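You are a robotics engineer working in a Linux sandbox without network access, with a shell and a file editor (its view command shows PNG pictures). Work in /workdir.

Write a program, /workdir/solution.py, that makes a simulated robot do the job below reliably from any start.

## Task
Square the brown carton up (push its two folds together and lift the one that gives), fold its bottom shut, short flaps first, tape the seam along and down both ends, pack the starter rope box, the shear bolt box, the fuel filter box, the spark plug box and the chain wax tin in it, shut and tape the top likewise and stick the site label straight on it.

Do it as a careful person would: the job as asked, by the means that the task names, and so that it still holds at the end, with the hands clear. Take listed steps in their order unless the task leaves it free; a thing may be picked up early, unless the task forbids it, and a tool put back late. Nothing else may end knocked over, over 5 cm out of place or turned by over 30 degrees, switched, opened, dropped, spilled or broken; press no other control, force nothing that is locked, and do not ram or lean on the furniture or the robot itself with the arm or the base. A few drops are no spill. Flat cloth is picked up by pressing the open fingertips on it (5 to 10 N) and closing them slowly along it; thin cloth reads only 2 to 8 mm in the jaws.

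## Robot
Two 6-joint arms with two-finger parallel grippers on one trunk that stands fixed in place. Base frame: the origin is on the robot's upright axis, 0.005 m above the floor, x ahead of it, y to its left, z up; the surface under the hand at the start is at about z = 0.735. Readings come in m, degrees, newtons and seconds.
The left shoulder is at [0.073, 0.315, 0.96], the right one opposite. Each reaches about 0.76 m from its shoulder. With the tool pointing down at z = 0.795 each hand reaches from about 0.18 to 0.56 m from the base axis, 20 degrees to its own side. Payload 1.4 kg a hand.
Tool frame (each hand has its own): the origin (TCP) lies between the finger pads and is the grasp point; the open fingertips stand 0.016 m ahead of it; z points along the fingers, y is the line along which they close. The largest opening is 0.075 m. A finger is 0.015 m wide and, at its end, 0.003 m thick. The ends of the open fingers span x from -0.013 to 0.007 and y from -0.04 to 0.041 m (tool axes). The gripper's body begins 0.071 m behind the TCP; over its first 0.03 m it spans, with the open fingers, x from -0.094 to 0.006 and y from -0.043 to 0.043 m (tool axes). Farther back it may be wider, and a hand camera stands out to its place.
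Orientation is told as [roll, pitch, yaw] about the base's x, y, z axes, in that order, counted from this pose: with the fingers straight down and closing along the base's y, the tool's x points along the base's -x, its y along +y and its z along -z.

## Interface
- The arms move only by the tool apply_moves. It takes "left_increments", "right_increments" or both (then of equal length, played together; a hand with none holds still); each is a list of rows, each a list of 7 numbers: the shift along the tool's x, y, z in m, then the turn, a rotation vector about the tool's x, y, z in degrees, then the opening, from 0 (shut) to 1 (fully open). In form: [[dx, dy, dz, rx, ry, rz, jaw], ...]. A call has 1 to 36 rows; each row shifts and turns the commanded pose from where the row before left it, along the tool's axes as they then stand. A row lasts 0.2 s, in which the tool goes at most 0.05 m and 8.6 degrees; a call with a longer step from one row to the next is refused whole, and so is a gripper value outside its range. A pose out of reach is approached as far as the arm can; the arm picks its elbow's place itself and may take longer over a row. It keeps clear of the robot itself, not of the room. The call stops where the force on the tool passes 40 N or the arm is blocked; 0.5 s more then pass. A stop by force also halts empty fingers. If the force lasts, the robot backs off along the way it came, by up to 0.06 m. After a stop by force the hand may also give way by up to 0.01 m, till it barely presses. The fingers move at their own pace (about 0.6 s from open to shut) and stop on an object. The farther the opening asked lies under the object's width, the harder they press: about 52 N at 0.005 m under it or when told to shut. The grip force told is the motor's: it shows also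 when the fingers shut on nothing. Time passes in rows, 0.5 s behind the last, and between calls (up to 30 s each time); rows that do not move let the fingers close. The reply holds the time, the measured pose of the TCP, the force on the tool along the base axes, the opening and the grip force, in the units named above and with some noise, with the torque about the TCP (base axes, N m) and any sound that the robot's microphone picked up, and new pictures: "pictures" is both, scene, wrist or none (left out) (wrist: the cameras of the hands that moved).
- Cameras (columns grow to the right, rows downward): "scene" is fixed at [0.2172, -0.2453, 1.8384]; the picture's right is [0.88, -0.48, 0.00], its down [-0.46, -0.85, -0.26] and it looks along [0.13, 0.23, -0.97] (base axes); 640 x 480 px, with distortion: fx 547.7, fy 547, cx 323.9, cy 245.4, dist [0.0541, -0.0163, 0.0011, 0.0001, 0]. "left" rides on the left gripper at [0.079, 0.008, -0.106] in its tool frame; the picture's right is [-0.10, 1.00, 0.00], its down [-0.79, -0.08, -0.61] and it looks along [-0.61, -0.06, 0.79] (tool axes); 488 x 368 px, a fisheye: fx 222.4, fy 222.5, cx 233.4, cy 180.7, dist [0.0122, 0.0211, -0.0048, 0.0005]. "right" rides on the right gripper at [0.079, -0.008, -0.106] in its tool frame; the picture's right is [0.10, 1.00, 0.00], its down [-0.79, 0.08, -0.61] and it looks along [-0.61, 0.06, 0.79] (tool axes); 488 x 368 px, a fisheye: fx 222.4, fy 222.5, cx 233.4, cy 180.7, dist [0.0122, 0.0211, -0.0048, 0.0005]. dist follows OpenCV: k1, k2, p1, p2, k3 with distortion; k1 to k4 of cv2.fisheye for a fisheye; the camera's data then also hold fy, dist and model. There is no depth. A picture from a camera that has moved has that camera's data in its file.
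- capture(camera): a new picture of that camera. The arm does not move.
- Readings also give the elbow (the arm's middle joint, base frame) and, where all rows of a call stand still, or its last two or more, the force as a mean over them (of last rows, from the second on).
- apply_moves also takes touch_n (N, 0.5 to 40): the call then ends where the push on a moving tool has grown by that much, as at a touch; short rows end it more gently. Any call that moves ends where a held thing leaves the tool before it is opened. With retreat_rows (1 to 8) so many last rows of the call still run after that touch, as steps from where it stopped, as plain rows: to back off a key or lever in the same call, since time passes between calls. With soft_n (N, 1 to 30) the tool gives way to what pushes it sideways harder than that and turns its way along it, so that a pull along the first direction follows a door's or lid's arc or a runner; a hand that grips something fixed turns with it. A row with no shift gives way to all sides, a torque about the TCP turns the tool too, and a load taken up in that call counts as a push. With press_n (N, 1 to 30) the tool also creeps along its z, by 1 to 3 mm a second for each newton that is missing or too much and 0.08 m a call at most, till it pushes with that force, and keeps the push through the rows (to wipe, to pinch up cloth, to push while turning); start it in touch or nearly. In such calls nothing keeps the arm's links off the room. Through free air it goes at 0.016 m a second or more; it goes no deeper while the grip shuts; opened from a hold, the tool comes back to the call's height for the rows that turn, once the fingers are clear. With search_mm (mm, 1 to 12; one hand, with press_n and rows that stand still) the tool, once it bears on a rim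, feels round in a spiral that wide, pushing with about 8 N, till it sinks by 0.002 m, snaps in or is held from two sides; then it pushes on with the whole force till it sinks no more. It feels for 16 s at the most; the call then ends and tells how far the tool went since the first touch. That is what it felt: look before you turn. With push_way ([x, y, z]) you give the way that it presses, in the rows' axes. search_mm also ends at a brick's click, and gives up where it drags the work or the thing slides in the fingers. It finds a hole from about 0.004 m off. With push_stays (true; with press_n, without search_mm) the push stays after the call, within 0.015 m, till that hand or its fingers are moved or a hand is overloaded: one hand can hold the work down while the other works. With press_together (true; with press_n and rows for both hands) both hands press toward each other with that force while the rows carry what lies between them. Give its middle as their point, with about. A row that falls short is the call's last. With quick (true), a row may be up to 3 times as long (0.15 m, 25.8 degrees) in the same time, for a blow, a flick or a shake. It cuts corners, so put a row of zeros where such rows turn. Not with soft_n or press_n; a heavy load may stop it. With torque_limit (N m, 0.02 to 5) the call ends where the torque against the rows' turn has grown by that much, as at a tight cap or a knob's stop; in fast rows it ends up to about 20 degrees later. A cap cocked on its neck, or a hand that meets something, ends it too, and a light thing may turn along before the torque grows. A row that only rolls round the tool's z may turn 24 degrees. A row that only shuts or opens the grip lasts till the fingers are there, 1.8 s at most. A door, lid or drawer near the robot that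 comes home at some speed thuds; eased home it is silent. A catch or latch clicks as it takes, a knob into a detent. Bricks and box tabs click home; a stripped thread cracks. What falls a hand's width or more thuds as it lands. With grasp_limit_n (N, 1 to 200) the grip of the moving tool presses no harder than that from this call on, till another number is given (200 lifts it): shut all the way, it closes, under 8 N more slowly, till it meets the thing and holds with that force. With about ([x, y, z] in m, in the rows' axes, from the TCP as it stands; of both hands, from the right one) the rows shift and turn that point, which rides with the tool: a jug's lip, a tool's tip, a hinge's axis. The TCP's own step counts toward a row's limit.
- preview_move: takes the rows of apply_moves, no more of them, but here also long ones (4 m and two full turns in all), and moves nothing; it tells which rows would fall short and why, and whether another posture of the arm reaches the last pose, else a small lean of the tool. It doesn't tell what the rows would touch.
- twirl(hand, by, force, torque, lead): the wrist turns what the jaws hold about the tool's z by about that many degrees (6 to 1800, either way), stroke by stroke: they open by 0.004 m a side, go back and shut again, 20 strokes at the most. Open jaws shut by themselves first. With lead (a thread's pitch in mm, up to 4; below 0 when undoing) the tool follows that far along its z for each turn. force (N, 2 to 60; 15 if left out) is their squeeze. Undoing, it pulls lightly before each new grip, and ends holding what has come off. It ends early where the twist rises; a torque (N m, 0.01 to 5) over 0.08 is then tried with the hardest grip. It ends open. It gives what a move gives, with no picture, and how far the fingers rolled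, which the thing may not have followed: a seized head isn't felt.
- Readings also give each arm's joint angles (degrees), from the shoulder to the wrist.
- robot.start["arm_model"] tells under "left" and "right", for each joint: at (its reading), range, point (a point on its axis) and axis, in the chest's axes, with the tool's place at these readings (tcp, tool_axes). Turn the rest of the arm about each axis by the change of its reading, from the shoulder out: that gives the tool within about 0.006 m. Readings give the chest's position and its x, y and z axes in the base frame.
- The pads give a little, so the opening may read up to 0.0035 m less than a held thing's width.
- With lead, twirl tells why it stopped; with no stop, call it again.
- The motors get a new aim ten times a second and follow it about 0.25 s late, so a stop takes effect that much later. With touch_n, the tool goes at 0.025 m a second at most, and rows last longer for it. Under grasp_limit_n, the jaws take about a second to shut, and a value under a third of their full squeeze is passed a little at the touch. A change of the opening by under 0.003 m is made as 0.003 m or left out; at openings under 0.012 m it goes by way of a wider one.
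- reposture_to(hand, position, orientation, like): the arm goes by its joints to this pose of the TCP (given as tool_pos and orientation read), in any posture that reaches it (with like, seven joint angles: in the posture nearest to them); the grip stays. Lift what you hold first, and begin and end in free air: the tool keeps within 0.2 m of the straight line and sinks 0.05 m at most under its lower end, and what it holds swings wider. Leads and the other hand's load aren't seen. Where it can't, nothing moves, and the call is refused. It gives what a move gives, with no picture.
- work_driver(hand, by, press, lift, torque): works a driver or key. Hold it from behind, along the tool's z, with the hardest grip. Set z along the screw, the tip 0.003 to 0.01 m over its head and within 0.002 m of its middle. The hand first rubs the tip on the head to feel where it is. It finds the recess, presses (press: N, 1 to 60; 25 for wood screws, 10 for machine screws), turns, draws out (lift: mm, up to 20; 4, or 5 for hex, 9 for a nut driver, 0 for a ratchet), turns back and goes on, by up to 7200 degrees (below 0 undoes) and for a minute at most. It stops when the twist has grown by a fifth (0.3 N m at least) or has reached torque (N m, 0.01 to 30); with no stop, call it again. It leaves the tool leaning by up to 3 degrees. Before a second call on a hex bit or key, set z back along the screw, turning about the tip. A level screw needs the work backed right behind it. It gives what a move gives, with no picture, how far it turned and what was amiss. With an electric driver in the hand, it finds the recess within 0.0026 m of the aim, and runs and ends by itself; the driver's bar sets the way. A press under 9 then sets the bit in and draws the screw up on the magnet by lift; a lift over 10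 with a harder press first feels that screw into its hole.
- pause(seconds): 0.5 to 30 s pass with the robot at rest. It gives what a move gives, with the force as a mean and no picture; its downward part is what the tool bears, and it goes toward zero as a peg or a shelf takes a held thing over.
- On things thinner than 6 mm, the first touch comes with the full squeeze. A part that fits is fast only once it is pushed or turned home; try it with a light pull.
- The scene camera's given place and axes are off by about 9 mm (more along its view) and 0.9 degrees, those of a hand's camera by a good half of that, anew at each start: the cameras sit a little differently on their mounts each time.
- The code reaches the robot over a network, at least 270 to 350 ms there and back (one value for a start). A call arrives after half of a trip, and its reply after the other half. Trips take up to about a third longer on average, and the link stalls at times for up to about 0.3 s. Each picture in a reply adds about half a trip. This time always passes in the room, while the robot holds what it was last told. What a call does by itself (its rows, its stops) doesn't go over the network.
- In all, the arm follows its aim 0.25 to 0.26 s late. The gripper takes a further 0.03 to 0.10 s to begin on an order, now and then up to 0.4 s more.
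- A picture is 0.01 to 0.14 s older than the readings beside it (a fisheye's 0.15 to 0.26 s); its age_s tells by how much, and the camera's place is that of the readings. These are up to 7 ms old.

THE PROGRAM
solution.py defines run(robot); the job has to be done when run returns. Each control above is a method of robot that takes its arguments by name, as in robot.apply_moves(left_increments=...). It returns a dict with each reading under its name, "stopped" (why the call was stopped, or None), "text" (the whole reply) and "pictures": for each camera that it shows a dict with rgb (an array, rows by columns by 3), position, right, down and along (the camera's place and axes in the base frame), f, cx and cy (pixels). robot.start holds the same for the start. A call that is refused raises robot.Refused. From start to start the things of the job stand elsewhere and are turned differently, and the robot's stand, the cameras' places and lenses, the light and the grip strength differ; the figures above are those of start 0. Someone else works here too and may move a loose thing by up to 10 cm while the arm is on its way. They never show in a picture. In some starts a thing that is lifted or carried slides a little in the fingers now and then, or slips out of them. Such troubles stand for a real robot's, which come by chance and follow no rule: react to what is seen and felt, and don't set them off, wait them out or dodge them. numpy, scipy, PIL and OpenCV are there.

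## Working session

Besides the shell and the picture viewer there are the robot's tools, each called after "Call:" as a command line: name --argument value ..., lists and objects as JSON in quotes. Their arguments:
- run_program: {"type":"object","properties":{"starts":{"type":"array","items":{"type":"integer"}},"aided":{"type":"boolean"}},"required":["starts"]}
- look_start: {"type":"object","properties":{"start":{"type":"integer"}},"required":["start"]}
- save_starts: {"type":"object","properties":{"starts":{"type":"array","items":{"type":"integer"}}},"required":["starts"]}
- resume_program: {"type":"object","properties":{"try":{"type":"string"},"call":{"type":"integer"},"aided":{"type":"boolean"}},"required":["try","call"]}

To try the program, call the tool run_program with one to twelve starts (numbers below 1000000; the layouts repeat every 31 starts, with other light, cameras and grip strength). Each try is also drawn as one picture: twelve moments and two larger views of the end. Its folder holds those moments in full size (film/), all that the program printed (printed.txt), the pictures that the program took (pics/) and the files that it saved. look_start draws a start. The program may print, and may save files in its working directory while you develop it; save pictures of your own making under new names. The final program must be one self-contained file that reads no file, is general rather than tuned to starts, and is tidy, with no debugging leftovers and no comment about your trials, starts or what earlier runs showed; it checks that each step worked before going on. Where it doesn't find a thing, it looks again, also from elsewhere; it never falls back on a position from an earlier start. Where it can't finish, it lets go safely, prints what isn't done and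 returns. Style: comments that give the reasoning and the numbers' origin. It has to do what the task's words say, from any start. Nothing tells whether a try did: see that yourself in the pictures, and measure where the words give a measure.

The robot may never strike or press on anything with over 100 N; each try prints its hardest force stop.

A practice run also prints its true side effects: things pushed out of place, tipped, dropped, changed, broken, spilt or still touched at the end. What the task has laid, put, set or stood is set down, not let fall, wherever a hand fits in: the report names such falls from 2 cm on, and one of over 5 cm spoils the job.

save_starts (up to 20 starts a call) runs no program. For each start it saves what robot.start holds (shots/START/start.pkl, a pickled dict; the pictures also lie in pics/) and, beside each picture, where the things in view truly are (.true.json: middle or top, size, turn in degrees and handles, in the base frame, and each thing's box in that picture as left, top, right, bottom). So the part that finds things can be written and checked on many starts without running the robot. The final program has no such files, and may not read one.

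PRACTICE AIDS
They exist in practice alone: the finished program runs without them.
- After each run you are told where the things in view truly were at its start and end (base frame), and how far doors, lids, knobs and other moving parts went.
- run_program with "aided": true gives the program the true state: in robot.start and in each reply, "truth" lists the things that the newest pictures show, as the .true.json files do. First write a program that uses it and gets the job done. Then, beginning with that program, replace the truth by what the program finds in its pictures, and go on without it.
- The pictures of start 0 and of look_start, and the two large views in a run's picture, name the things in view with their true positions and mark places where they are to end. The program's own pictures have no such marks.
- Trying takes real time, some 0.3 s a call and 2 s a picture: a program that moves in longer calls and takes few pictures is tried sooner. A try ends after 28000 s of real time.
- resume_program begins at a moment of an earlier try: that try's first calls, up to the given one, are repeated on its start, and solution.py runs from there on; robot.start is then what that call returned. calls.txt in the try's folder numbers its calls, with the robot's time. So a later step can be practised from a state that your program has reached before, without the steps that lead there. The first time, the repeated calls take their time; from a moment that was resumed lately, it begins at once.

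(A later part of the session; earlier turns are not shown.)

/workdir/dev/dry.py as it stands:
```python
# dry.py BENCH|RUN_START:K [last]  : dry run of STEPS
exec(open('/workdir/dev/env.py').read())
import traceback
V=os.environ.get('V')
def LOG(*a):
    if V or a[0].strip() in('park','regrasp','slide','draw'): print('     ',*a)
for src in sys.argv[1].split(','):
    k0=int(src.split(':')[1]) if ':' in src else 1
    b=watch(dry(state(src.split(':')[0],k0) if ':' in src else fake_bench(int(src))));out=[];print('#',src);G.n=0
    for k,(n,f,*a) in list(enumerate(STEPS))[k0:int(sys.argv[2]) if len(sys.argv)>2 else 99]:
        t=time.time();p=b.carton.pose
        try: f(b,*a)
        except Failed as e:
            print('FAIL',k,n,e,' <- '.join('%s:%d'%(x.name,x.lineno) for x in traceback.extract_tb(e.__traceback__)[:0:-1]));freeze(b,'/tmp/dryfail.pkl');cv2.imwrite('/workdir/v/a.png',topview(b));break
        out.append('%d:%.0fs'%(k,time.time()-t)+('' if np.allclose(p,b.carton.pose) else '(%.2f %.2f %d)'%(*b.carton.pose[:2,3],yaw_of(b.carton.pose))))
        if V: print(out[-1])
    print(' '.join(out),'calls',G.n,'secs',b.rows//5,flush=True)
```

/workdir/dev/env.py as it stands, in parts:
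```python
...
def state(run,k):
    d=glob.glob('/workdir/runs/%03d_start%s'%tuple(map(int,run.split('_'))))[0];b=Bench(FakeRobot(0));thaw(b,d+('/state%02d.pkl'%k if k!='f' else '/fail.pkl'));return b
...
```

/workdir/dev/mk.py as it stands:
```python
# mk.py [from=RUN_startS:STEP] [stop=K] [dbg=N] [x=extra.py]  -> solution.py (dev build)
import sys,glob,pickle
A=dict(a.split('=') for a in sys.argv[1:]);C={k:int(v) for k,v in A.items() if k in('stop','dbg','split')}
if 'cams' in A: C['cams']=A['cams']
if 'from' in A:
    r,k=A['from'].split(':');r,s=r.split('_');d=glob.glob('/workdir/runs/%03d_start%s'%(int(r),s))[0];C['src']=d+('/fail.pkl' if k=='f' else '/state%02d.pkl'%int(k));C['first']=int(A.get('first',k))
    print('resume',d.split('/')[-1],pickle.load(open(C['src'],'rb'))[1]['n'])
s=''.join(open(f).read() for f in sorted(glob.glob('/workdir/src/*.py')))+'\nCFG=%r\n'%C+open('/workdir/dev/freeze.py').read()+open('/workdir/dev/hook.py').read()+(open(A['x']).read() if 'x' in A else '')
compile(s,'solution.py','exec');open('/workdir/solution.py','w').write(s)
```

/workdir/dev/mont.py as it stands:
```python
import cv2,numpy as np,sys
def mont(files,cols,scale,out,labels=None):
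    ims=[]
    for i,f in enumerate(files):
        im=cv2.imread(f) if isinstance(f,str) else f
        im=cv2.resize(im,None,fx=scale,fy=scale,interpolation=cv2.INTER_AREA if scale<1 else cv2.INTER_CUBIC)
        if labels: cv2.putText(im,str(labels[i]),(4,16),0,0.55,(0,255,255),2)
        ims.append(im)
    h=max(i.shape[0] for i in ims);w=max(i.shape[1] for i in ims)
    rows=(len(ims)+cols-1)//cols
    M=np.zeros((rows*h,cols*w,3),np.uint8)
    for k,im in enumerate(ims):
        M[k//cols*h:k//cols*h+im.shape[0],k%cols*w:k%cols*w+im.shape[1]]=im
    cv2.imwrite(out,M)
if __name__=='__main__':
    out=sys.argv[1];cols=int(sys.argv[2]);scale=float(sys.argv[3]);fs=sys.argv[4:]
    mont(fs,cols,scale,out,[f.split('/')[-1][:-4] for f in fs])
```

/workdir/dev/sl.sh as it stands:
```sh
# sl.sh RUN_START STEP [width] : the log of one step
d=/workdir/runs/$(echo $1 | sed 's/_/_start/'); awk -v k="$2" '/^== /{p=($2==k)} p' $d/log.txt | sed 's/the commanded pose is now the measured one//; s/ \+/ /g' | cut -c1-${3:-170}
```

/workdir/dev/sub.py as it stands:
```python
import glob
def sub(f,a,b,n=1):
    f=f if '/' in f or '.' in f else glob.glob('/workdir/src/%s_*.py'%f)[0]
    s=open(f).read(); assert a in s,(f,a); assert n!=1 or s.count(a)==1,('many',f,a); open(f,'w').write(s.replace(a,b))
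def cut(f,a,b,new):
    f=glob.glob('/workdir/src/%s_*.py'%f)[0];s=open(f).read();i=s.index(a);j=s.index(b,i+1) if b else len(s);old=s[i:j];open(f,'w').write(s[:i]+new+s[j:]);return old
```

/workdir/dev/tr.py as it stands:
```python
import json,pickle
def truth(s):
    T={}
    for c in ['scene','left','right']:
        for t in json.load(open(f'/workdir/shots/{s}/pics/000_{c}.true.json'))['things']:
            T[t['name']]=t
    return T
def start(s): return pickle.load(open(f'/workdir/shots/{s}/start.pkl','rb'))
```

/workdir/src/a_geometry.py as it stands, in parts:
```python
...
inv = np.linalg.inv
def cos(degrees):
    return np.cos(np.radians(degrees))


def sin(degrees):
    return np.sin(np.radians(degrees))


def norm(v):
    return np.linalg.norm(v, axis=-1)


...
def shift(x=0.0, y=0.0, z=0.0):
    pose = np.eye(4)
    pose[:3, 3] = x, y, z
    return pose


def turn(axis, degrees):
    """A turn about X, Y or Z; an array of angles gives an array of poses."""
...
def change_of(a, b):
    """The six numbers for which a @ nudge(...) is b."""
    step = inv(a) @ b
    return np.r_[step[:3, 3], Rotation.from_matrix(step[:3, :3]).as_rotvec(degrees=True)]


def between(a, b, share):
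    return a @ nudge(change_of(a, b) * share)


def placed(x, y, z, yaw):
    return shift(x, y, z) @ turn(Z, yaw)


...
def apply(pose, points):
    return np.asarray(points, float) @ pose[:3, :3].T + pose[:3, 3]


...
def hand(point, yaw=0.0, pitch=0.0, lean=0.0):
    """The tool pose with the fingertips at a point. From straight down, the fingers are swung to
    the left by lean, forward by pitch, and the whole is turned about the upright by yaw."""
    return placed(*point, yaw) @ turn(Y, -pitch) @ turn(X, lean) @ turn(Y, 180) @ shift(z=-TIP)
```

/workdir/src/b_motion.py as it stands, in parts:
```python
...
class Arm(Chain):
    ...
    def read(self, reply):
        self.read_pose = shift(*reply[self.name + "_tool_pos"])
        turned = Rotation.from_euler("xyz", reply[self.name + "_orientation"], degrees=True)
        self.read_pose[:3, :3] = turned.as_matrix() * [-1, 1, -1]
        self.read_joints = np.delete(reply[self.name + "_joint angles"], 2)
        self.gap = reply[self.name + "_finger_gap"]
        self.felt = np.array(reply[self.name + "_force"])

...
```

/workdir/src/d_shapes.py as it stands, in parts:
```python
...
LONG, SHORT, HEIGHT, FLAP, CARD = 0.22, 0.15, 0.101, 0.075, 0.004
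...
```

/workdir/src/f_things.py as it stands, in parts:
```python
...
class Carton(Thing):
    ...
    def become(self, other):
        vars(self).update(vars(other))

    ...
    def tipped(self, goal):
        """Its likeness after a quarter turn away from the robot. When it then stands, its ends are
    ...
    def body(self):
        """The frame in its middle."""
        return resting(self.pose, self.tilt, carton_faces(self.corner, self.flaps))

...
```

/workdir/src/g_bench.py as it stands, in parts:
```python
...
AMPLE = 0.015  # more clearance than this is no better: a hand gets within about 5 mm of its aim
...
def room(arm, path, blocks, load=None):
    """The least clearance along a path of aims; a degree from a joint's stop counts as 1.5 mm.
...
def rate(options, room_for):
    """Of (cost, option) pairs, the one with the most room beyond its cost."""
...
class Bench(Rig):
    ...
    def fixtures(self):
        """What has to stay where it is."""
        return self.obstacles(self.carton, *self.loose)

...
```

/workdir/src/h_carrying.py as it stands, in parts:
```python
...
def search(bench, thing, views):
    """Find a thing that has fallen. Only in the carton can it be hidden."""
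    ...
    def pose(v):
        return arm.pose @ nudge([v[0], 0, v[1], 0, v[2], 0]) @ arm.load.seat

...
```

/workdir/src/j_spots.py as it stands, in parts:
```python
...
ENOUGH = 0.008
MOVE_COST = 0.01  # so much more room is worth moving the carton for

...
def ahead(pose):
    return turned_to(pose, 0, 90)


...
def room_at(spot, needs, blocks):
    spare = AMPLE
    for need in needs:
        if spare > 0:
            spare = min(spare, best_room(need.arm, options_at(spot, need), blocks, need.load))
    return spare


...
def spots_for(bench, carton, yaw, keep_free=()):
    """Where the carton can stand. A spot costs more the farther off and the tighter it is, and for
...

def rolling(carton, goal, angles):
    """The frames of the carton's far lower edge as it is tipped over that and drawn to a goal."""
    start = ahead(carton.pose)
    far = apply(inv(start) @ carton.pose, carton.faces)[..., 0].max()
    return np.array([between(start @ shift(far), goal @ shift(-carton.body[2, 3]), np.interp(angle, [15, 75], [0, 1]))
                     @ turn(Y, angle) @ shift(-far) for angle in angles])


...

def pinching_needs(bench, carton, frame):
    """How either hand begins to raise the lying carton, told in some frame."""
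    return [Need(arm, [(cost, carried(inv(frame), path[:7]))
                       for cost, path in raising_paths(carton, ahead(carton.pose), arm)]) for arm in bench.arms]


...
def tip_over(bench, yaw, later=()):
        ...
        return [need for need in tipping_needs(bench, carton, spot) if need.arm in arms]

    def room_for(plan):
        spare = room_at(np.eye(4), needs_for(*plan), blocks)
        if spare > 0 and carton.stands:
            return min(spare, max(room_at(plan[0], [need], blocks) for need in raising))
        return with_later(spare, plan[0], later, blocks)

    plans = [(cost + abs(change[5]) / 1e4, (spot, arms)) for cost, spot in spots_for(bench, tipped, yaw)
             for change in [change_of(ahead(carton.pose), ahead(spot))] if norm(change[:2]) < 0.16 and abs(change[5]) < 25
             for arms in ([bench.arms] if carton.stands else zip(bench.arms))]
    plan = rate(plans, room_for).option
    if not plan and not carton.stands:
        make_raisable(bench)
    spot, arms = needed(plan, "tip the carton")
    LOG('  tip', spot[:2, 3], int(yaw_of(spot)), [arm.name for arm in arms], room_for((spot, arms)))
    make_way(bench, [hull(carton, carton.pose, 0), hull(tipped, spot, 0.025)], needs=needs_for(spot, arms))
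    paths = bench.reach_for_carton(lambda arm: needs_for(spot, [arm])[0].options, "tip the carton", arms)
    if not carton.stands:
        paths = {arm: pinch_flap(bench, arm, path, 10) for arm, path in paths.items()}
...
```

```bash
cd /workdir && sh dev/sl.sh 134_54 7 250 | sed -n '/astride/,$p' | sed 's/|r e[^g]*g[0-9]*//; s/[bfl]bf=[0-9]* //g; s/lw=91 //' | head -14; cat dev/pv.py
```

```text
 > astride #179 t=544 |l e[ 0 -1 -2] 0d F[-2 2 0] g63  brown=[0.464, -0.099] -79
 > pinched #182 t=551 |l e[ 5 -7 8] 2d F[1 0 0] g20  ltf=-6 brown=[0.471, -0.101] -101
 > 1/15 #184 t=554 |l e[ 5 -4 11] 2d F[ 0 0 -1] g18  ltf=-9 brown=[0.469, -0.098] -132
 > 2/15 #186 t=557 |l e[ 5 -4 11] 2d F[ 0 -2 -1] g18  ltf=-9 brown=[0.469, -0.098] -132
 > 3/15 #188 t=560 |l e[ 4 -1 4] 1d F[-1 1 0] g14  ltf=-7 brown=[0.485, -0.093] -161
 > 4/15 #190 t=564 |l e[ 1 -1 2] 1d F[-1 1 0] g3  ltf=2 brown=[0.431, -0.095] -167
 > 5/15 #192 t=566 |l e[-3 -1 -8] 1d F[-3 2 -1] g3  brown=[0.447, -0.084] -167
 > 6/15 #194 t=569 |l e[-4 -1 -8] 2d F[-3 1 -2] g3  brown=[0.468, -0.075] -167
 > 7/15 #196 t=572 |l e[2 0 1] 0d F[-3 1 -1] g3  brown=[0.475, -0.072] -166
 > 8/15 #198 t=575 |l e[ 1 -1 0] 0d F[-3 1 -2] g3  brown=[0.458, -0.071] -166
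 > 9/15 #200 t=578 |l e[ 0 -1 0] 0d F[-2 0 -1] g3  brown=[0.45, -0.07] -166
 > 10/15 #202 t=581 |l e[ 0 -1 2] 0d F[-5 0 0] g3  brown=[0.46, -0.067] -166
 > 11/15 #204 t=584 |l e[ 2 -1 5] 1d F[1 0 2] g3  brown=[0.46, -0.068] -167
 > 12/15 #206 t=586 |l e[ 0 -1 2] 0d F[0 0 0] g40  brown=[0.46, -0.068] -167
# pv.py size RUN_START:n[lrs],n.. ... : chosen pictures of several runs -> v/a.png
import sys;exec(open('/workdir/dev/env.py').read())
S=int(sys.argv[1]);ims=[];lab=[]
for a in sys.argv[2:]:
    run,ns=a.split(':');d=glob.glob('/workdir/runs/%03d_start%s'%tuple(map(int,run.split('_'))))[0]
    for n in ns.split(','):
        c=n.lstrip('0123456789') or 'lrs'
        for f in sorted(glob.glob(d+'/views/%03d_[%s]*.pkl'%(int(n.rstrip('lrs')),c))):
            im=pickle.load(open(f,'rb'))['rgb'][...,::-1];ims.append(cv2.resize(np.ascontiguousarray(im if 'scene' in f else im[::-1,::-1]),(S,S*3//4),interpolation=cv2.INTER_AREA));lab.append(run.split('_')[1]+':'+os.path.basename(f)[:5])
mont(ims,min(len(ims),1560//S),1,'/workdir/v/a.png',lab)
```

```bash
cd /workdir && python3 dev/pv.py 310 134_54:179r,182r,186r,188r,190r,179l,182l,186l,188l,190l
```

```text
(no output)
```

View /workdir/v/a.png

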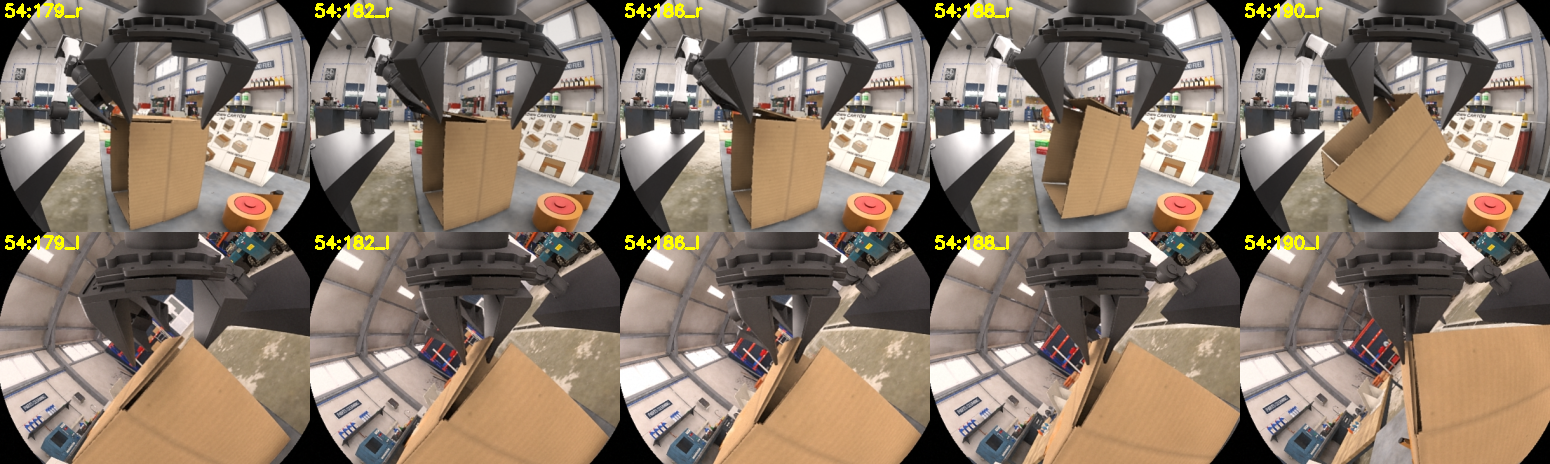

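```bash
cd /workdir && cat > /tmp/e1.py <<'EOF'
exec(open('/workdir/dev/sub.py').read())
cut('j','def rolling(','def pinching_needs(','''def rolling(carton, goal, angles, shares):
    """The carton's frames as it is tipped over its far lower edge and drawn part way to a goal."""
    start = ahead(carton.pose)
    far = apply(inv(start) @ carton.pose, carton.faces)[..., 0].max()
    edges = start @ shift(far), goal @ shift(-carton.body[2, 3])
    return np.array([between(*edges, share) @ turn(Y, angle) @ shift(-far) for angle, share in zip(angles, shares)])


def raising_paths(carton, goal, arm):
    """A hand pinches the lying carton's upper flap and swings it up. It cannot come in level, so
    its jaws grip lightly, and close as the flap turns in line with them. Until then it presses the
    lower edge on the table, or the carton would whip round and out of the jaws."""
    rim = shift(-HEIGHT / 2 - FLAP, -SHORT / 2 * cos(carton.corner), 2 * carton.body[2, 3] - CARD / 2)
    angles = np.array([0, 0, 0, 0, 10, 20, 32, 45, 57, 68, 79, 90, 90, 90, 90, 90, 90])
    gaps = np.array([1, 1, *[0] * 11, 1, 1, 1, 1])
    for dip in (35, 45, 55):
        askew = np.maximum(dip - angles, 0)
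        across = 0.026 * sin(askew) / cos(askew)  # how much of the opening the flap takes up
        rolled = rolling(carton, goal, angles, np.clip((angles - dip) / 30, 0, 1)) @ rim
        presses = rolled[:, :3, :3] @ [2, 0, -2.3] * ((angles > 0) & (angles < dip + 3))[:, None]
        rolled[0] = rolled[0] @ shift(-0.04)
        rolled[2:-5, 2, 3] += 0.004
        rolled[-1, 2, 3] += 0.055
        frames = rolled @ turn(Y, askew - 90) @ np.array([shift(width / 2) for width in across])
        for pitch, along in itertools.product((25, 40, 10, 50), (0, 0.035, -0.035)):
            yield (dip - 35) / 3000 + abs(pitch - 25) / 1e4 + abs(along) / 20, list(map(
                Aim, frames @ hand([0, along, -0.026], -90 * arm.side, pitch), gaps * (across + 0.037), presses))


''')
EOF
python3 /tmp/e1.py; cat dev/x_tip.py; python3 dev/mk.py from=133_54:7 stop=8 dbg=1 split=1 cams=wrist
```

```text
def persist(step,b,*a): return step(b,*a)
resume 133_start54 139
```

Call:
resume_program --try "133_start54" --call 139 --aided true

```text
start 54: the program ran to its end; ended at 601 s after 75 calls; force stops 0; side effects: none; picture: runs/135_start54/film.png
truly, at the start (base frame, m): brown carton middle [0.483, 0.14, 0.745], turned -73.0 degrees; starter rope box middle [0.429, 0.503, 0.755], turned -89.0 degrees; brown carton inside top [0.441, 0.127, 0.822], turned -73.0 degrees; shear bolt box middle [0.327, 0.407, 0.758], turned -21.0 degrees; fuel filter box middle [0.315, 0.534, 0.762], turned 159.0 degrees; spark plug box middle [0.45, 0.334, 0.756], turned 94.0 degrees; chain wax tin middle [0.453, -0.39, 0.761], turned 28.0 degrees; site label middle [0.569, 0.393, 0.818], turned -75.0 degrees; brown carton back bottom flap middle [0.441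, -0.029, 0.754], turned to 0.0 degrees (shut 90.0, open 0.0); brown carton front bottom flap middle [0.398, 0.114, 0.745], turned to 0.0 degrees (shut 90.0, open 0.0); brown carton right bottom flap middle [0.455, -0.062, 0.748], turned to -0.0 degrees (shut 90.0, open 0.0); brown carton left bottom flap middle [0.392, 0.149, 0.751], turned to 0.0 degrees (shut 90.0, open 0.0); brown carton back wall middle [0.526, -0.004, 0.754], turned to 178.0 degrees (shut 90.0, open 0.0); brown carton right wall middle [0.536, -0.038, 0.748], turned to 2.0 degrees (shut 90.0, open 0.0); brown carton left wall middle [0.473, 0.173, 0.751], turned to 2.0 degrees (shut 90.0, open 0.0); label feeder middle [0.594, 0.4, 0.781], turned -75.0 degrees
truly, at the end (base frame, m): brown carton middle [0.44, -0.102, 0.796], turned -167.0 degrees; starter rope box middle [0.429, 0.503, 0.755], turned -89.0 degrees; shear bolt box middle [0.327, 0.407, 0.758], turned -21.0 degrees; fuel filter box middle [0.315, 0.534, 0.762], turned 159.0 degrees; spark plug box middle [0.359, 0.61, 0.756], turned -170.0 degrees; chain wax tin middle [0.453, -0.39, 0.761], turned 28.0 degrees; site label middle [0.569, 0.393, 0.818], turned -75.0 degrees; brown carton back top flap middle [0.409, 0.049, 0.884], turned to 0.4 degrees (shut 90.0, open 0.0); brown carton right top flap middle [0.316, -0.052, 0.881], turned to 1.3 degrees (shut 90.0, open 0.0); brown carton front top flap middle [0.44, -0.101, 0.884], turned to 1.2 degrees (shut 90.0, open 0.0); brown carton right wall middle [0.315, -0.052, 0.796], turned to 91.3 degrees (shut 90.0, open 0.0); brown carton back wall middle [0.409, 0.049, 0.796], turned to 88.7 degrees (shut 90.0, open 0.0); brown carton left top flap middle [0.533, -0.001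, 0.881], turned to 0.0 degrees (shut 90.0, open 0.0); brown carton back bottom flap middle [0.417, 0.012, 0.745], turned to 90.5 degrees (shut 90.0, open 0.0); brown carton left wall middle [0.533, -0.001, 0.796], turned to 91.3 degrees (shut 90.0, open 0.0); red tape gun middle [0.554, -0.215, 0.772], turned 21.0 degrees
truly, parts that move: brown carton back bottom flap turns from 90 (shut) to 0 (open) degrees: 0 at the start, 0 to 90.7 on the way, 90.5 at the end; brown carton front bottom flap turns from 90 (shut) to 0 (open) degrees: 0 at the start, 0 to 90.5 on the way, 90.4 at the end; brown carton right bottom flap turns from 90 (shut) to 0 (open) degrees: -0 at the start, -0 to 95.4 on the way, 95.4 at the end; brown carton left bottom flap turns from 90 (shut) to 0 (open) degrees: 0 at the start, 0 to 98.4 on the way, 93.8 at the end; brown carton back wall turns from 90 (shut) to 0 (open) degrees: 178 at the start, 88.7 to 178 on the way, 88.7 at the end; brown carton right wall turns from 90 (shut) to 0 (open) degrees: 2 at the start, 2 to 91.3 on the way, 91.3 at the end; brown carton left wall turns from 90 (shut) to 0 (open) degrees: 2 at the start, 2 to 91.3 on the way, 91.3 at the end; brown carton front top flap turns from 90 (shut) to 0 (open) degrees: 1.6 at the start, 1.2 to 1.6 on the way, 1.2 at the end
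```

```bash
cd /workdir && sh dev/sl.sh 135_54 7 250 | sed -n '/astride/,$p' | sed 's/|r e[^g]*g[0-9]*//; s/[bfl]bf=[0-9]* //g; s/lw=91 //' | head -14; python3 dev/pv.py 250 135_54:186r,188r,190r,192r,194r,196r
```

```text
 > astride #179 t=545 |l e[-1 -2 -2] 1d F[-2 1 -1] g63  brown=[0.464, -0.1] -77
 > pinched #182 t=552 |l e[ 5 -7 9] 2d F[-1 1 0] g20  ltf=-6 brown=[0.471, -0.102] -89
 > 1/15 #184 t=555 |l e[ 4 -5 16] 3d F[-1 0 -1] g15  ltf=-10 brown=[0.467, -0.1] -143
 > 2/15 #186 t=557 |l e[ 4 -5 16] 3d F[-1 0 0] g15  ltf=-10 brown=[0.467, -0.1] -143
 > 3/15 #188 t=560 |l e[ 4 -2 4] 2d F[-2 1 2] g15  ltf=-2 brown=[0.487, -0.093] -155
 > 4/15 #190 t=563 |l e[ 4 -1 1] 1d F[-1 0 1] g9  ltf=-3 brown=[0.504, -0.09] -163
 > 5/15 #192 t=567 |l e[ -8 4 -27] 5d F[-2 0 -1] g3  ltf=8 brown=[0.462, -0.085] -168
 > 6/15 #194 t=570 |l e[-17 1 -36] 7d F[-4 1 0] g3  ltf=9 brown=[0.502, -0.078] -168
 > 7/15 #196 t=573 |l e[-3 0 -9] 2d F[-3 1 -2] g3  brown=[0.502, -0.086] -167
 > 8/15 #198 t=576 |l e[ 0 0 -3] 1d F[-2 1 -2] g3  brown=[0.458, -0.097] -167
 > 9/15 #200 t=579 |l e[ 0 1 -3] 1d F[-3 1 -1] g3  brown=[0.429, -0.103] -167
 > 10/15 #202 t=582 |l e[-1 1 -2] 1d F[-4 1 -1] g3  brown=[0.44, -0.1] -167
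 > 11/15 #204 t=585 |l e[ 0 -1 1] 0d F[ 0 -1 2] g3  brown=[0.44, -0.101] -167
 > 12/15 #206 t=587 |l e[ 0 -1 1] 0d F[0 0 0] g37  brown=[0.44, -0.102] -167
```

View /workdir/v/a.png

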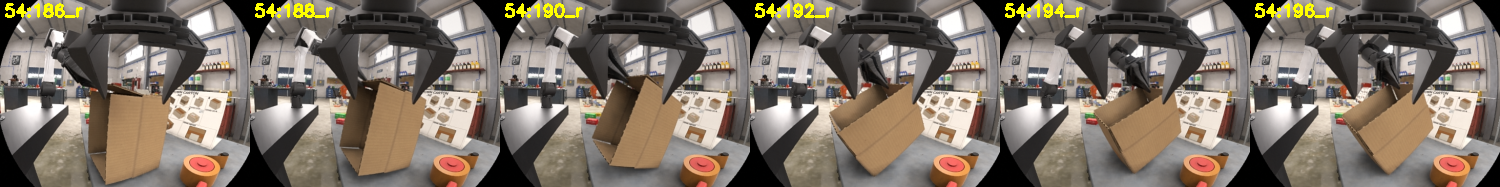

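```bash
cd /workdir && cat > /tmp/e1.py <<'EOF'
exec(open('/workdir/dev/sub.py').read())
cut('j','    for dip in (35, 45, 55):','        rolled[0] =','''    for dip, in_line in RAISINGS:
        askew = dip * np.maximum(1 - angles / in_line, 0)
        across = 0.026 * sin(askew) / cos(askew)  # how much of the opening the flap takes up
        rolled = rolling(carton, goal, angles, np.interp(angles, [in_line, 75], [0, 1])) @ rim
        presses = rolled[:, :3, :3] @ [2, 0, -2.3] * ((angles > 0) & (angles <= in_line))[:, None]
''')
sub('j','yield (dip - 35) / 3000 +','yield (dip - 35) / 4000 + (in_line - 20) / 4000 +')
sub('j','MOVE_COST = 0.01 ','RAISINGS = (35, 20), (45, 20), (45, 32), (55, 45)\nMOVE_COST = 0.01 ')
EOF
python3 /tmp/e1.py; cat > /tmp/t1.py <<'EOF'
exec(open('/workdir/dev/env.py').read())
import re
ALL=[(25,20),(35,20),(45,20),(55,20),(35,32),(45,32),(55,32),(45,45),(55,45),(55,57)];print(ALL)
for d in sorted(glob.glob('runs/13[03]_*')):
    r=d.split('/')[1].replace('start','');L=open(d+'/log.txt').read()
    for k in (2,7):
        if '== %d '%k not in L: continue
        b=state(r,k);c=b.carton
        if k==7:
            m=re.search(r'tip \[\s*(\S+)\s+(\S+)\s*\] (\S+)',L.split('== 7 ')[1]);c.become(c.tipped(placed(float(m[1]),float(m[2]),0,float(m[3]))))
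        o=[]
        for RAISINGS in zip(ALL): o.append(max(room_at(np.eye(4),[n],b.fixtures()) for n in pinching_needs(b,c,np.eye(4))))
        print(r,k,c.pose[:2,3].round(2),np.clip(np.array(o)*1e3,-1,99).astype(int),end='\n' if k==7 else ' | ')
EOF
python3 /tmp/t1.py | sed 's/ \+/ /g'
```

```text
[(25, 20), (35, 20), (45, 20), (55, 20), (35, 32), (45, 32), (55, 32), (45, 45), (55, 45), (55, 57)]
130_32 2 [ 0.47 -0.02] [15 15 15 15 15 15 15 15 15 15] | 130_32 7 [ 0.48 -0.02] [15 15 15 15 15 15 15 15 15 15]
130_33 2 [0.49 0.11] [15 15 15 15 15 15 15 15 15 15] | 130_33 7 [ 0.48 -0.05] [15 15 15 15 15 15 15 15 15 15]
130_35 2 [ 0.37 -0.18] [-1 -1 5 7 -1 6 13 6 13 13] | 130_35 7 [ 0.38 -0.08] [ 9 15 15 15 15 15 15 15 15 15]
130_36 2 [0.48 0.1 ] [15 15 15 15 15 15 15 15 15 15] | 130_36 7 [ 0.46 -0.08] [15 15 15 15 15 15 15 15 15 15]
130_37 2 [ 0.35 -0.18] [-1 -1 -1 -1 -1 -1 5 -1 5 5] | 130_38 2 [ 0.43 -0.1 ] [15 15 15 15 15 15 15 15 15 15] | 130_38 7 [ 0.42 -0.08] [15 15 15 15 15 15 15 15 15 15]
130_40 2 [ 0.45 -0.16] [-1 -1 15 15 -1 15 15 15 15 15] | 130_40 7 [ 0.42 -0.15] [15 15 15 15 15 15 15 15 15 15]
130_42 2 [0.38 0.12] [ 5 15 15 15 15 15 15 15 15 15] | 130_42 7 [0.42 0.02] [13 15 15 15 15 15 15 15 15 15]
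133_43 2 [ 0.47 -0.06] [15 15 15 15 15 15 15 15 15 15] | 133_43 7 [ 0.44 -0.02] [15 15 15 15 15 15 15 15 15 15]
133_44 2 [ 0.48 -0.2 ] [-1 8 15 15 8 15 15 15 15 15] | 133_44 7 [ 0.5 -0.12] [15 15 15 15 15 15 15 15 15 15]
133_45 2 [0.48 0.14] [15 15 15 15 15 15 15 15 15 15] | 133_45 7 [0.5 0. ] [15 15 15 15 15 15 15 15 15 15]
133_47 2 [ 0.49 -0.08] [15 15 15 15 15 15 15 15 15 15] | 133_47 7 [ 0.46 -0.1 ] [15 15 15 15 15 15 15 15 15 15]
133_48 2 [ 0.44 -0.06] [ 0 15 15 15 15 15 15 15 15 15] | 133_48 7 [ 0.42 -0.05] [15 15 15 15 15 15 15 15 15 15]
133_53 2 [ 0.41 -0.04] [ 0 15 15 15 15 15 15 15 15 15] | 133_53 7 [ 0.44 -0.02] [15 15 15 15 15 15 15 15 15 15]
133_54 2 [0.5 0.05] [15 15 15 15 15 15 15 15 15 15] | 133_54 7 [ 0.44 -0.02] [15 15 15 15 15 15 15 15 15 15]
133_58 2 [ 0.53 -0.04] [15 15 15 15 15 15 15 15 15 15] | 133_58 7 [ 0.5 -0.08] [15 15 15 15 15 15 15 15 15 15]
133_59 2 [0.45 0.06] [14 15 15 15 15 15 15 15 15 15] | 133_59 7 [0.44 0. ] [15 15 15 15 15 15 15 15 15 15]
133_60 2 [ 0.37 -0.17] [-1 -1 -1 15 -1 -1 15 -1 15 15] | 133_60 7 [ 0.42 -0.12] [15 15 15 15 15 15 15 15 15 15]
133_61 2 [0.46 0.1 ] [15 15 15 15 15 15 15 15 15 15] | 133_61 7 [0.42 0. ] [15 15 15 15 15 15 15 15 15 15]
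133_73 2 [0.38 0.13] [15 15 15 15 15 15 15 15 15 15] | 133_73 7 [0.42 0.05] [15 15 15 15 15 15 15 15 15 15]
```

```bash
cd /workdir && sed -i 's/^ALL=.*/ALL=[(0,10),(10,10),(20,10),(30,10),(20,20),(30,20)];print(ALL)/' /tmp/t1.py && python3 /tmp/t1.py | sed 's/ \+/ /g; s/1[0-9][0-9]_//g'
```

```text
[(0, 10), (10, 10), (20, 10), (30, 10), (20, 20), (30, 20)]
32 2 [ 0.47 -0.02] [-1 7 15 15 15 15] | 32 7 [ 0.48 -0.02] [-1 15 15 15 15 15]
33 2 [0.49 0.11] [-1 15 15 15 15 15] | 33 7 [ 0.48 -0.05] [-1 15 15 15 15 15]
35 2 [ 0.37 -0.18] [-1 -1 -1 -1 -1 -1] | 35 7 [ 0.38 -0.08] [-1 -1 4 2 7 15]
36 2 [0.48 0.1 ] [ 3 13 15 15 15 15] | 36 7 [ 0.46 -0.08] [-1 -1 15 15 15 15]
37 2 [ 0.35 -0.18] [-1 -1 -1 -1 -1 -1] | 38 2 [ 0.43 -0.1 ] [-1 4 15 15 15 15] | 38 7 [ 0.42 -0.08] [-1 -1 5 11 5 15]
40 2 [ 0.45 -0.16] [-1 -1 -1 -1 -1 -1] | 40 7 [ 0.42 -0.15] [-1 -1 -1 8 -1 15]
42 2 [0.38 0.12] [-1 -1 1 11 1 11] | 42 7 [0.42 0.02] [-1 11 15 15 15 15]
43 2 [ 0.47 -0.06] [-1 2 15 15 15 15] | 43 7 [ 0.44 -0.02] [-1 9 15 15 15 15]
44 2 [ 0.48 -0.2 ] [-1 -1 -1 -1 -1 -1] | 44 7 [ 0.5 -0.12] [15 15 15 15 15 15]
45 2 [0.48 0.14] [ 2 15 15 15 15 15] | 45 7 [0.5 0. ] [ 4 14 15 15 15 15]
47 2 [ 0.49 -0.08] [-1 14 15 15 15 15] | 47 7 [ 0.46 -0.1 ] [ 5 15 15 15 15 15]
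48 2 [ 0.44 -0.06] [-1 -1 -1 3 -1 3] | 48 7 [ 0.42 -0.05] [ 2 -1 9 13 9 15]
53 2 [ 0.41 -0.04] [-1 -1 0 6 0 6] | 53 7 [ 0.44 -0.02] [-1 12 15 15 15 15]
54 2 [0.5 0.05] [-1 15 15 15 15 15] | 54 7 [ 0.44 -0.02] [-1 7 15 15 15 15]
58 2 [ 0.53 -0.04] [ 0 15 15 15 15 15] | 58 7 [ 0.5 -0.08] [15 15 15 15 15 15]
59 2 [0.45 0.06] [-1 7 15 15 15 15] | 59 7 [0.44 0. ] [-1 11 12 15 12 15]
60 2 [ 0.37 -0.17] [-1 -1 -1 -1 -1 -1] | 60 7 [ 0.42 -0.12] [-1 -1 0 5 2 15]
61 2 [0.46 0.1 ] [-1 6 15 15 15 15] | 61 7 [0.42 0. ] [-1 -1 12 15 12 15]
73 2 [0.38 0.13] [-1 -1 12 15 12 15] | 73 7 [0.42 0.05] [-1 9 15 15 15 15]
```

```bash
cd /workdir && cat > /tmp/e1.py <<'EOF'
exec(open('/workdir/dev/sub.py').read())
sub('j','RAISINGS = (35, 20), (45, 20), (45, 32), (55, 45)\n','')
sub('j','in RAISINGS:','in ((20, 20), (32, 20), (44, 20), (55, 32)):')
sub('j','yield (dip - 35) / 4000 + (in_line - 20) / 4000 +','yield (dip - 20) / 4000 +')
cut('j','    plans = [(cost + abs(change[5])','    plan = rate(plans','''    teams = [(0, bench.arms)] if carton.stands else [
        (AMPLE - choice.score, [arm]) for arm, options, _ in pinching_needs(bench, carton, np.eye(4))
        for choice in [rate(options, lambda path: room(arm, path, blocks))] if choice.option]
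    spots = [(cost + abs(change[5]) / 1e4, spot) for cost, spot in spots_for(bench, tipped, yaw)
             for change in [change_of(ahead(carton.pose), ahead(spot))] if norm(change[:2]) < 0.16 and abs(change[5]) < 25]
    plans = [(cost + extra, (spot, arms)) for cost, spot in spots for extra, arms in teams]
''')
EOF
python3 /tmp/e1.py; for s in 133_54:7 133_60:2 130_37:2 130_35:2; do V=1 python3 dev/dry.py $s $((${s#*:}+1)) | grep "tip\|calls\|FAIL"; done;  python3 dev/mk.py from=133_54:7 stop=8 dbg=1 split=1 cams=wrist
```

```text
        tip [ 0.44  -0.025] 12 ['left', 'right'] 0.015
        tip [0.42  0.025] -6 ['right'] 0.015
7:8s(0.42 0.03 -6) calls 12 secs 42
        tip [ 0.36 -0.15] -90 ['right'] 0.0033096905736967816
2:35s(0.36 -0.15 -90) calls 8 secs 28
        tip [ 0.32  -0.175] -90 ['right'] 0.005253959649773442
2:26s(0.32 -0.17 -90) calls 8 secs 29
        tip [ 0.32 -0.1 ] -102 ['right'] 0.013597216826090244
2:19s(0.32 -0.10 -102) calls 8 secs 27
resume 133_start54 139
```

Call:
resume_program --try "133_start54" --call 139 --aided true

```text
start 54: the program ran to its end; ended at 603 s after 75 calls; force stops 0; side effects: none; picture: runs/136_start54/film.png
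truly, at the start (base frame, m): brown carton middle [0.483, 0.14, 0.745], turned -73.0 degrees; starter rope box middle [0.429, 0.503, 0.755], turned -89.0 degrees; brown carton inside top [0.441, 0.127, 0.822], turned -73.0 degrees; shear bolt box middle [0.327, 0.407, 0.758], turned -21.0 degrees; fuel filter box middle [0.315, 0.534, 0.762], turned 159.0 degrees; spark plug box middle [0.45, 0.334, 0.756], turned 94.0 degrees; chain wax tin middle [0.453, -0.39, 0.761], turned 28.0 degrees; site label middle [0.569, 0.393, 0.818], turned -75.0 degrees; brown carton back bottom flap middle [0.441, -0.029, 0.754], turned to 0.0 degrees (shut 90.0, open 0.0); brown carton front bottom flap middle [0.398, 0.114, 0.745], turned to 0.0 degrees (shut 90.0, open 0.0); brown carton right bottom flap middle [0.455, -0.062, 0.748], turned to -0.0 degrees (shut 90.0, open 0.0); brown carton left bottom flap middle [0.392, 0.149, 0.751], turned to 0.0 degrees (shut 90.0, open 0.0); brown carton back wall middle [0.526, -0.004, 0.754], turned to 178.0 degrees (shut 90.0, open 0.0); brown carton right wall middle [0.536, -0.038, 0.748], turned to 2.0 degrees (shut 90.0, open 0.0); brown carton left wall middle [0.473, 0.173, 0.751], turned to 2.0 degrees (shut 90.0, open 0.0); label feeder middle [0.594, 0.4, 0.781], turned -75.0 degrees
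truly, at the end (base frame, m): brown carton middle [0.421, -0.079, 0.796], turned 180.0 degrees; starter rope box middle [0.429, 0.503, 0.755], turned -89.0 degrees; shear bolt box middle [0.327, 0.407, 0.758], turned -21.0 degrees; fuel filter box middle [0.315, 0.534, 0.762], turned 159.0 degrees; spark plug box middle [0.359, 0.61, 0.756], turned -170.0 degrees; chain wax tin middle [0.453, -0.39, 0.761], turned 28.0 degrees; site label middle [0.569, 0.393, 0.818], turned -75.0 degrees; brown carton front top flap middle [0.421, -0.079, 0.884], turned to 1.1 degrees (shut 90.0, open 0.0); brown carton back top flap middle [0.425, 0.074, 0.884], turned to 0.4 degrees (shut 90.0, open 0.0); brown carton right top flap middle [0.312, -0.002, 0.881], turned to 1.3 degrees (shut 90.0, open 0.0); brown carton right wall middle [0.311, -0.002, 0.796], turned to 91.3 degrees (shut 90.0, open 0.0); brown carton back wall middle [0.425, 0.074, 0.796], turned to 88.7 degrees (shut 90.0, open 0.0); brown carton left top flap middle [0.535, -0.003, 0.881], turned to 0.2 degrees (shut 90.0, open 0.0); brown carton right bottom flap middle [0.349, -0.003, 0.75], turned to 92.5 degrees (shut 90.0, open 0.0); brown carton front bottom flap middle [0.421, -0.041, 0.745], turned to 90.4 degrees (shut 90.0, open 0.0); brown carton left wall middle [0.535, -0.003, 0.796], turned to 91.3 degrees (shut 90.0, open 0.0)
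truly, parts that move: brown carton back bottom flap turns from 90 (shut) to 0 (open) degrees: 0 at the start, 0 to 90.7 on the way, 90.5 at the end; brown carton front bottom flap turns from 90 (shut) to 0 (open) degrees: 0 at the start, 0 to 90.5 on the way, 90.4 at the end; brown carton right bottom flap turns from 90 (shut) to 0 (open) degrees: -0 at the start, -0 to 95.4 on the way, 92.5 at the end; brown carton left bottom flap turns from 90 (shut) to 0 (open) degrees: 0 at the start, 0 to 98.4 on the way, 93.9 at the end; brown carton back wall turns from 90 (shut) to 0 (open) degrees: 178 at the start, 88.7 to 178 on the way, 88.7 at the end; brown carton right wall turns from 90 (shut) to 0 (open) degrees: 2 at the start, 2 to 91.3 on the way, 91.3 at the end; brown carton left wall turns from 90 (shut) to 0 (open) degrees: 2 at the start, 2 to 91.3 on the way, 91.3 at the end; brown carton front top flap turns from 90 (shut) to 0 (open) degrees: 1.6 at the start, 1.1 to 1.6 on the way, 1.1 at the end
```

```bash
cd /workdir && sh dev/sl.sh 136_54 7 250 | sed -n '/astride/,$p' | sed 's/|l e[^g]*g[0-9]*//; s/[bfl]bf=[0-9]* //g; s/lw=91 //' | head -14; python3 dev/pv.py 250 136_54:185l,186l,187l,188l,189l,190l,191l,192l,193l,194l,195l,196l
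```

```text
 > astride #179 t=546  |r e[-1 0 -1] 0d F[-3 -1 -1] g52 brown=[0.468, -0.099] -78
 > pinched #182 t=552  |r e[4 2 9] 2d F[-1 1 0] g12 ltf=-5 brown=[0.471, -0.097] -117
 > 1/15 #184 t=555  |r e[ 2 2 13] 3d F[ 1 0 -1] g9 ltf=-9 brown=[0.466, -0.1] -143
 > 2/15 #186 t=558  |r e[ 2 2 13] 3d F[ 0 0 -1] g9 ltf=-9 brown=[0.466, -0.1] -143
 > 3/15 #188 t=561  |r e[4 1 6] 2d F[-1 0 2] g4 ltf=-6 brown=[0.485, -0.097] -163
 > 4/15 #190 t=565  |r e[-1 -1 -7] 1d F[-3 -1 1] g3 brown=[0.504, -0.094] -164
 > 5/15 #192 t=568  |r e[-3 -2 -8] 2d F[-4 -2 -2] g3 ltf=-2 brown=[0.49, -0.086] -168
 > 6/15 #194 t=571  |r e[-2 -2 -7] 1d F[-3 -2 -2] g3 ltf=-2 brown=[0.469, -0.082] -172
 > 7/15 #196 t=574  |r e[-1 -1 -3] 1d F[-2 -1 -2] g3 ltf=-2 brown=[0.447, -0.078] -175
 > 8/15 #198 t=577  |r e[ 0 -1 -2] 1d F[-4 0 -1] g3 brown=[0.425, -0.078] -178
 > 9/15 #200 t=580  |r e[ 0 -2 -2] 1d F[-3 -1 -1] g3 brown=[0.412, -0.079] 180
 > 10/15 #202 t=583  |r e[-1 -1 -1] 1d F[-5 -1 -1] g3 brown=[0.422, -0.079] 180
 > 11/15 #204 t=585  |r e[-1 -2 0] 1d F[-2 0 0] g3 brown=[0.421, -0.079] 180
 > 12/15 #206 t=588  |r e[-1 -2 -1] 1d F[1 0 1] g37 brown=[0.421, -0.079] 180
```

View /workdir/v/a.png

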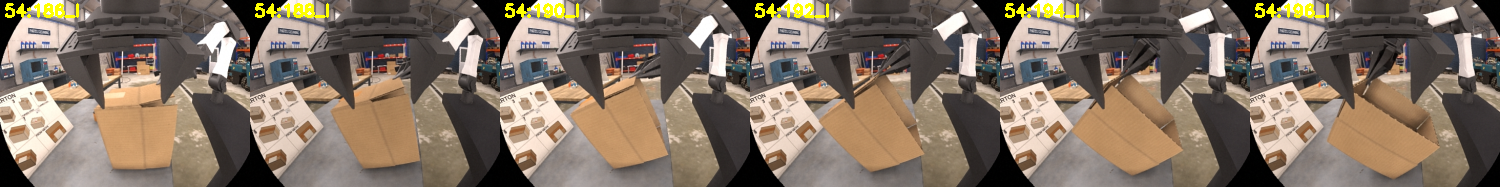

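```bash
cd /workdir && python3 dev/dry.py 20 | tail -1; python3 dev/mk.py dbg=0
```

```text
1:12s(0.38 -0.11 -91) 2:2s(0.38 -0.10 -90) 3:3s 4:5s(0.42 -0.13 -179) 5:1s 6:7s 7:4s(0.42 -0.12 180) 8:5s(0.36 -0.03 -90) 9:2s 10:2s 11:3s 12:6s 13:3s 14:7s(0.44 -0.03 -161) 15:2s 16:1s 17:3s 18:1s 19:0s calls 231 secs 847
```

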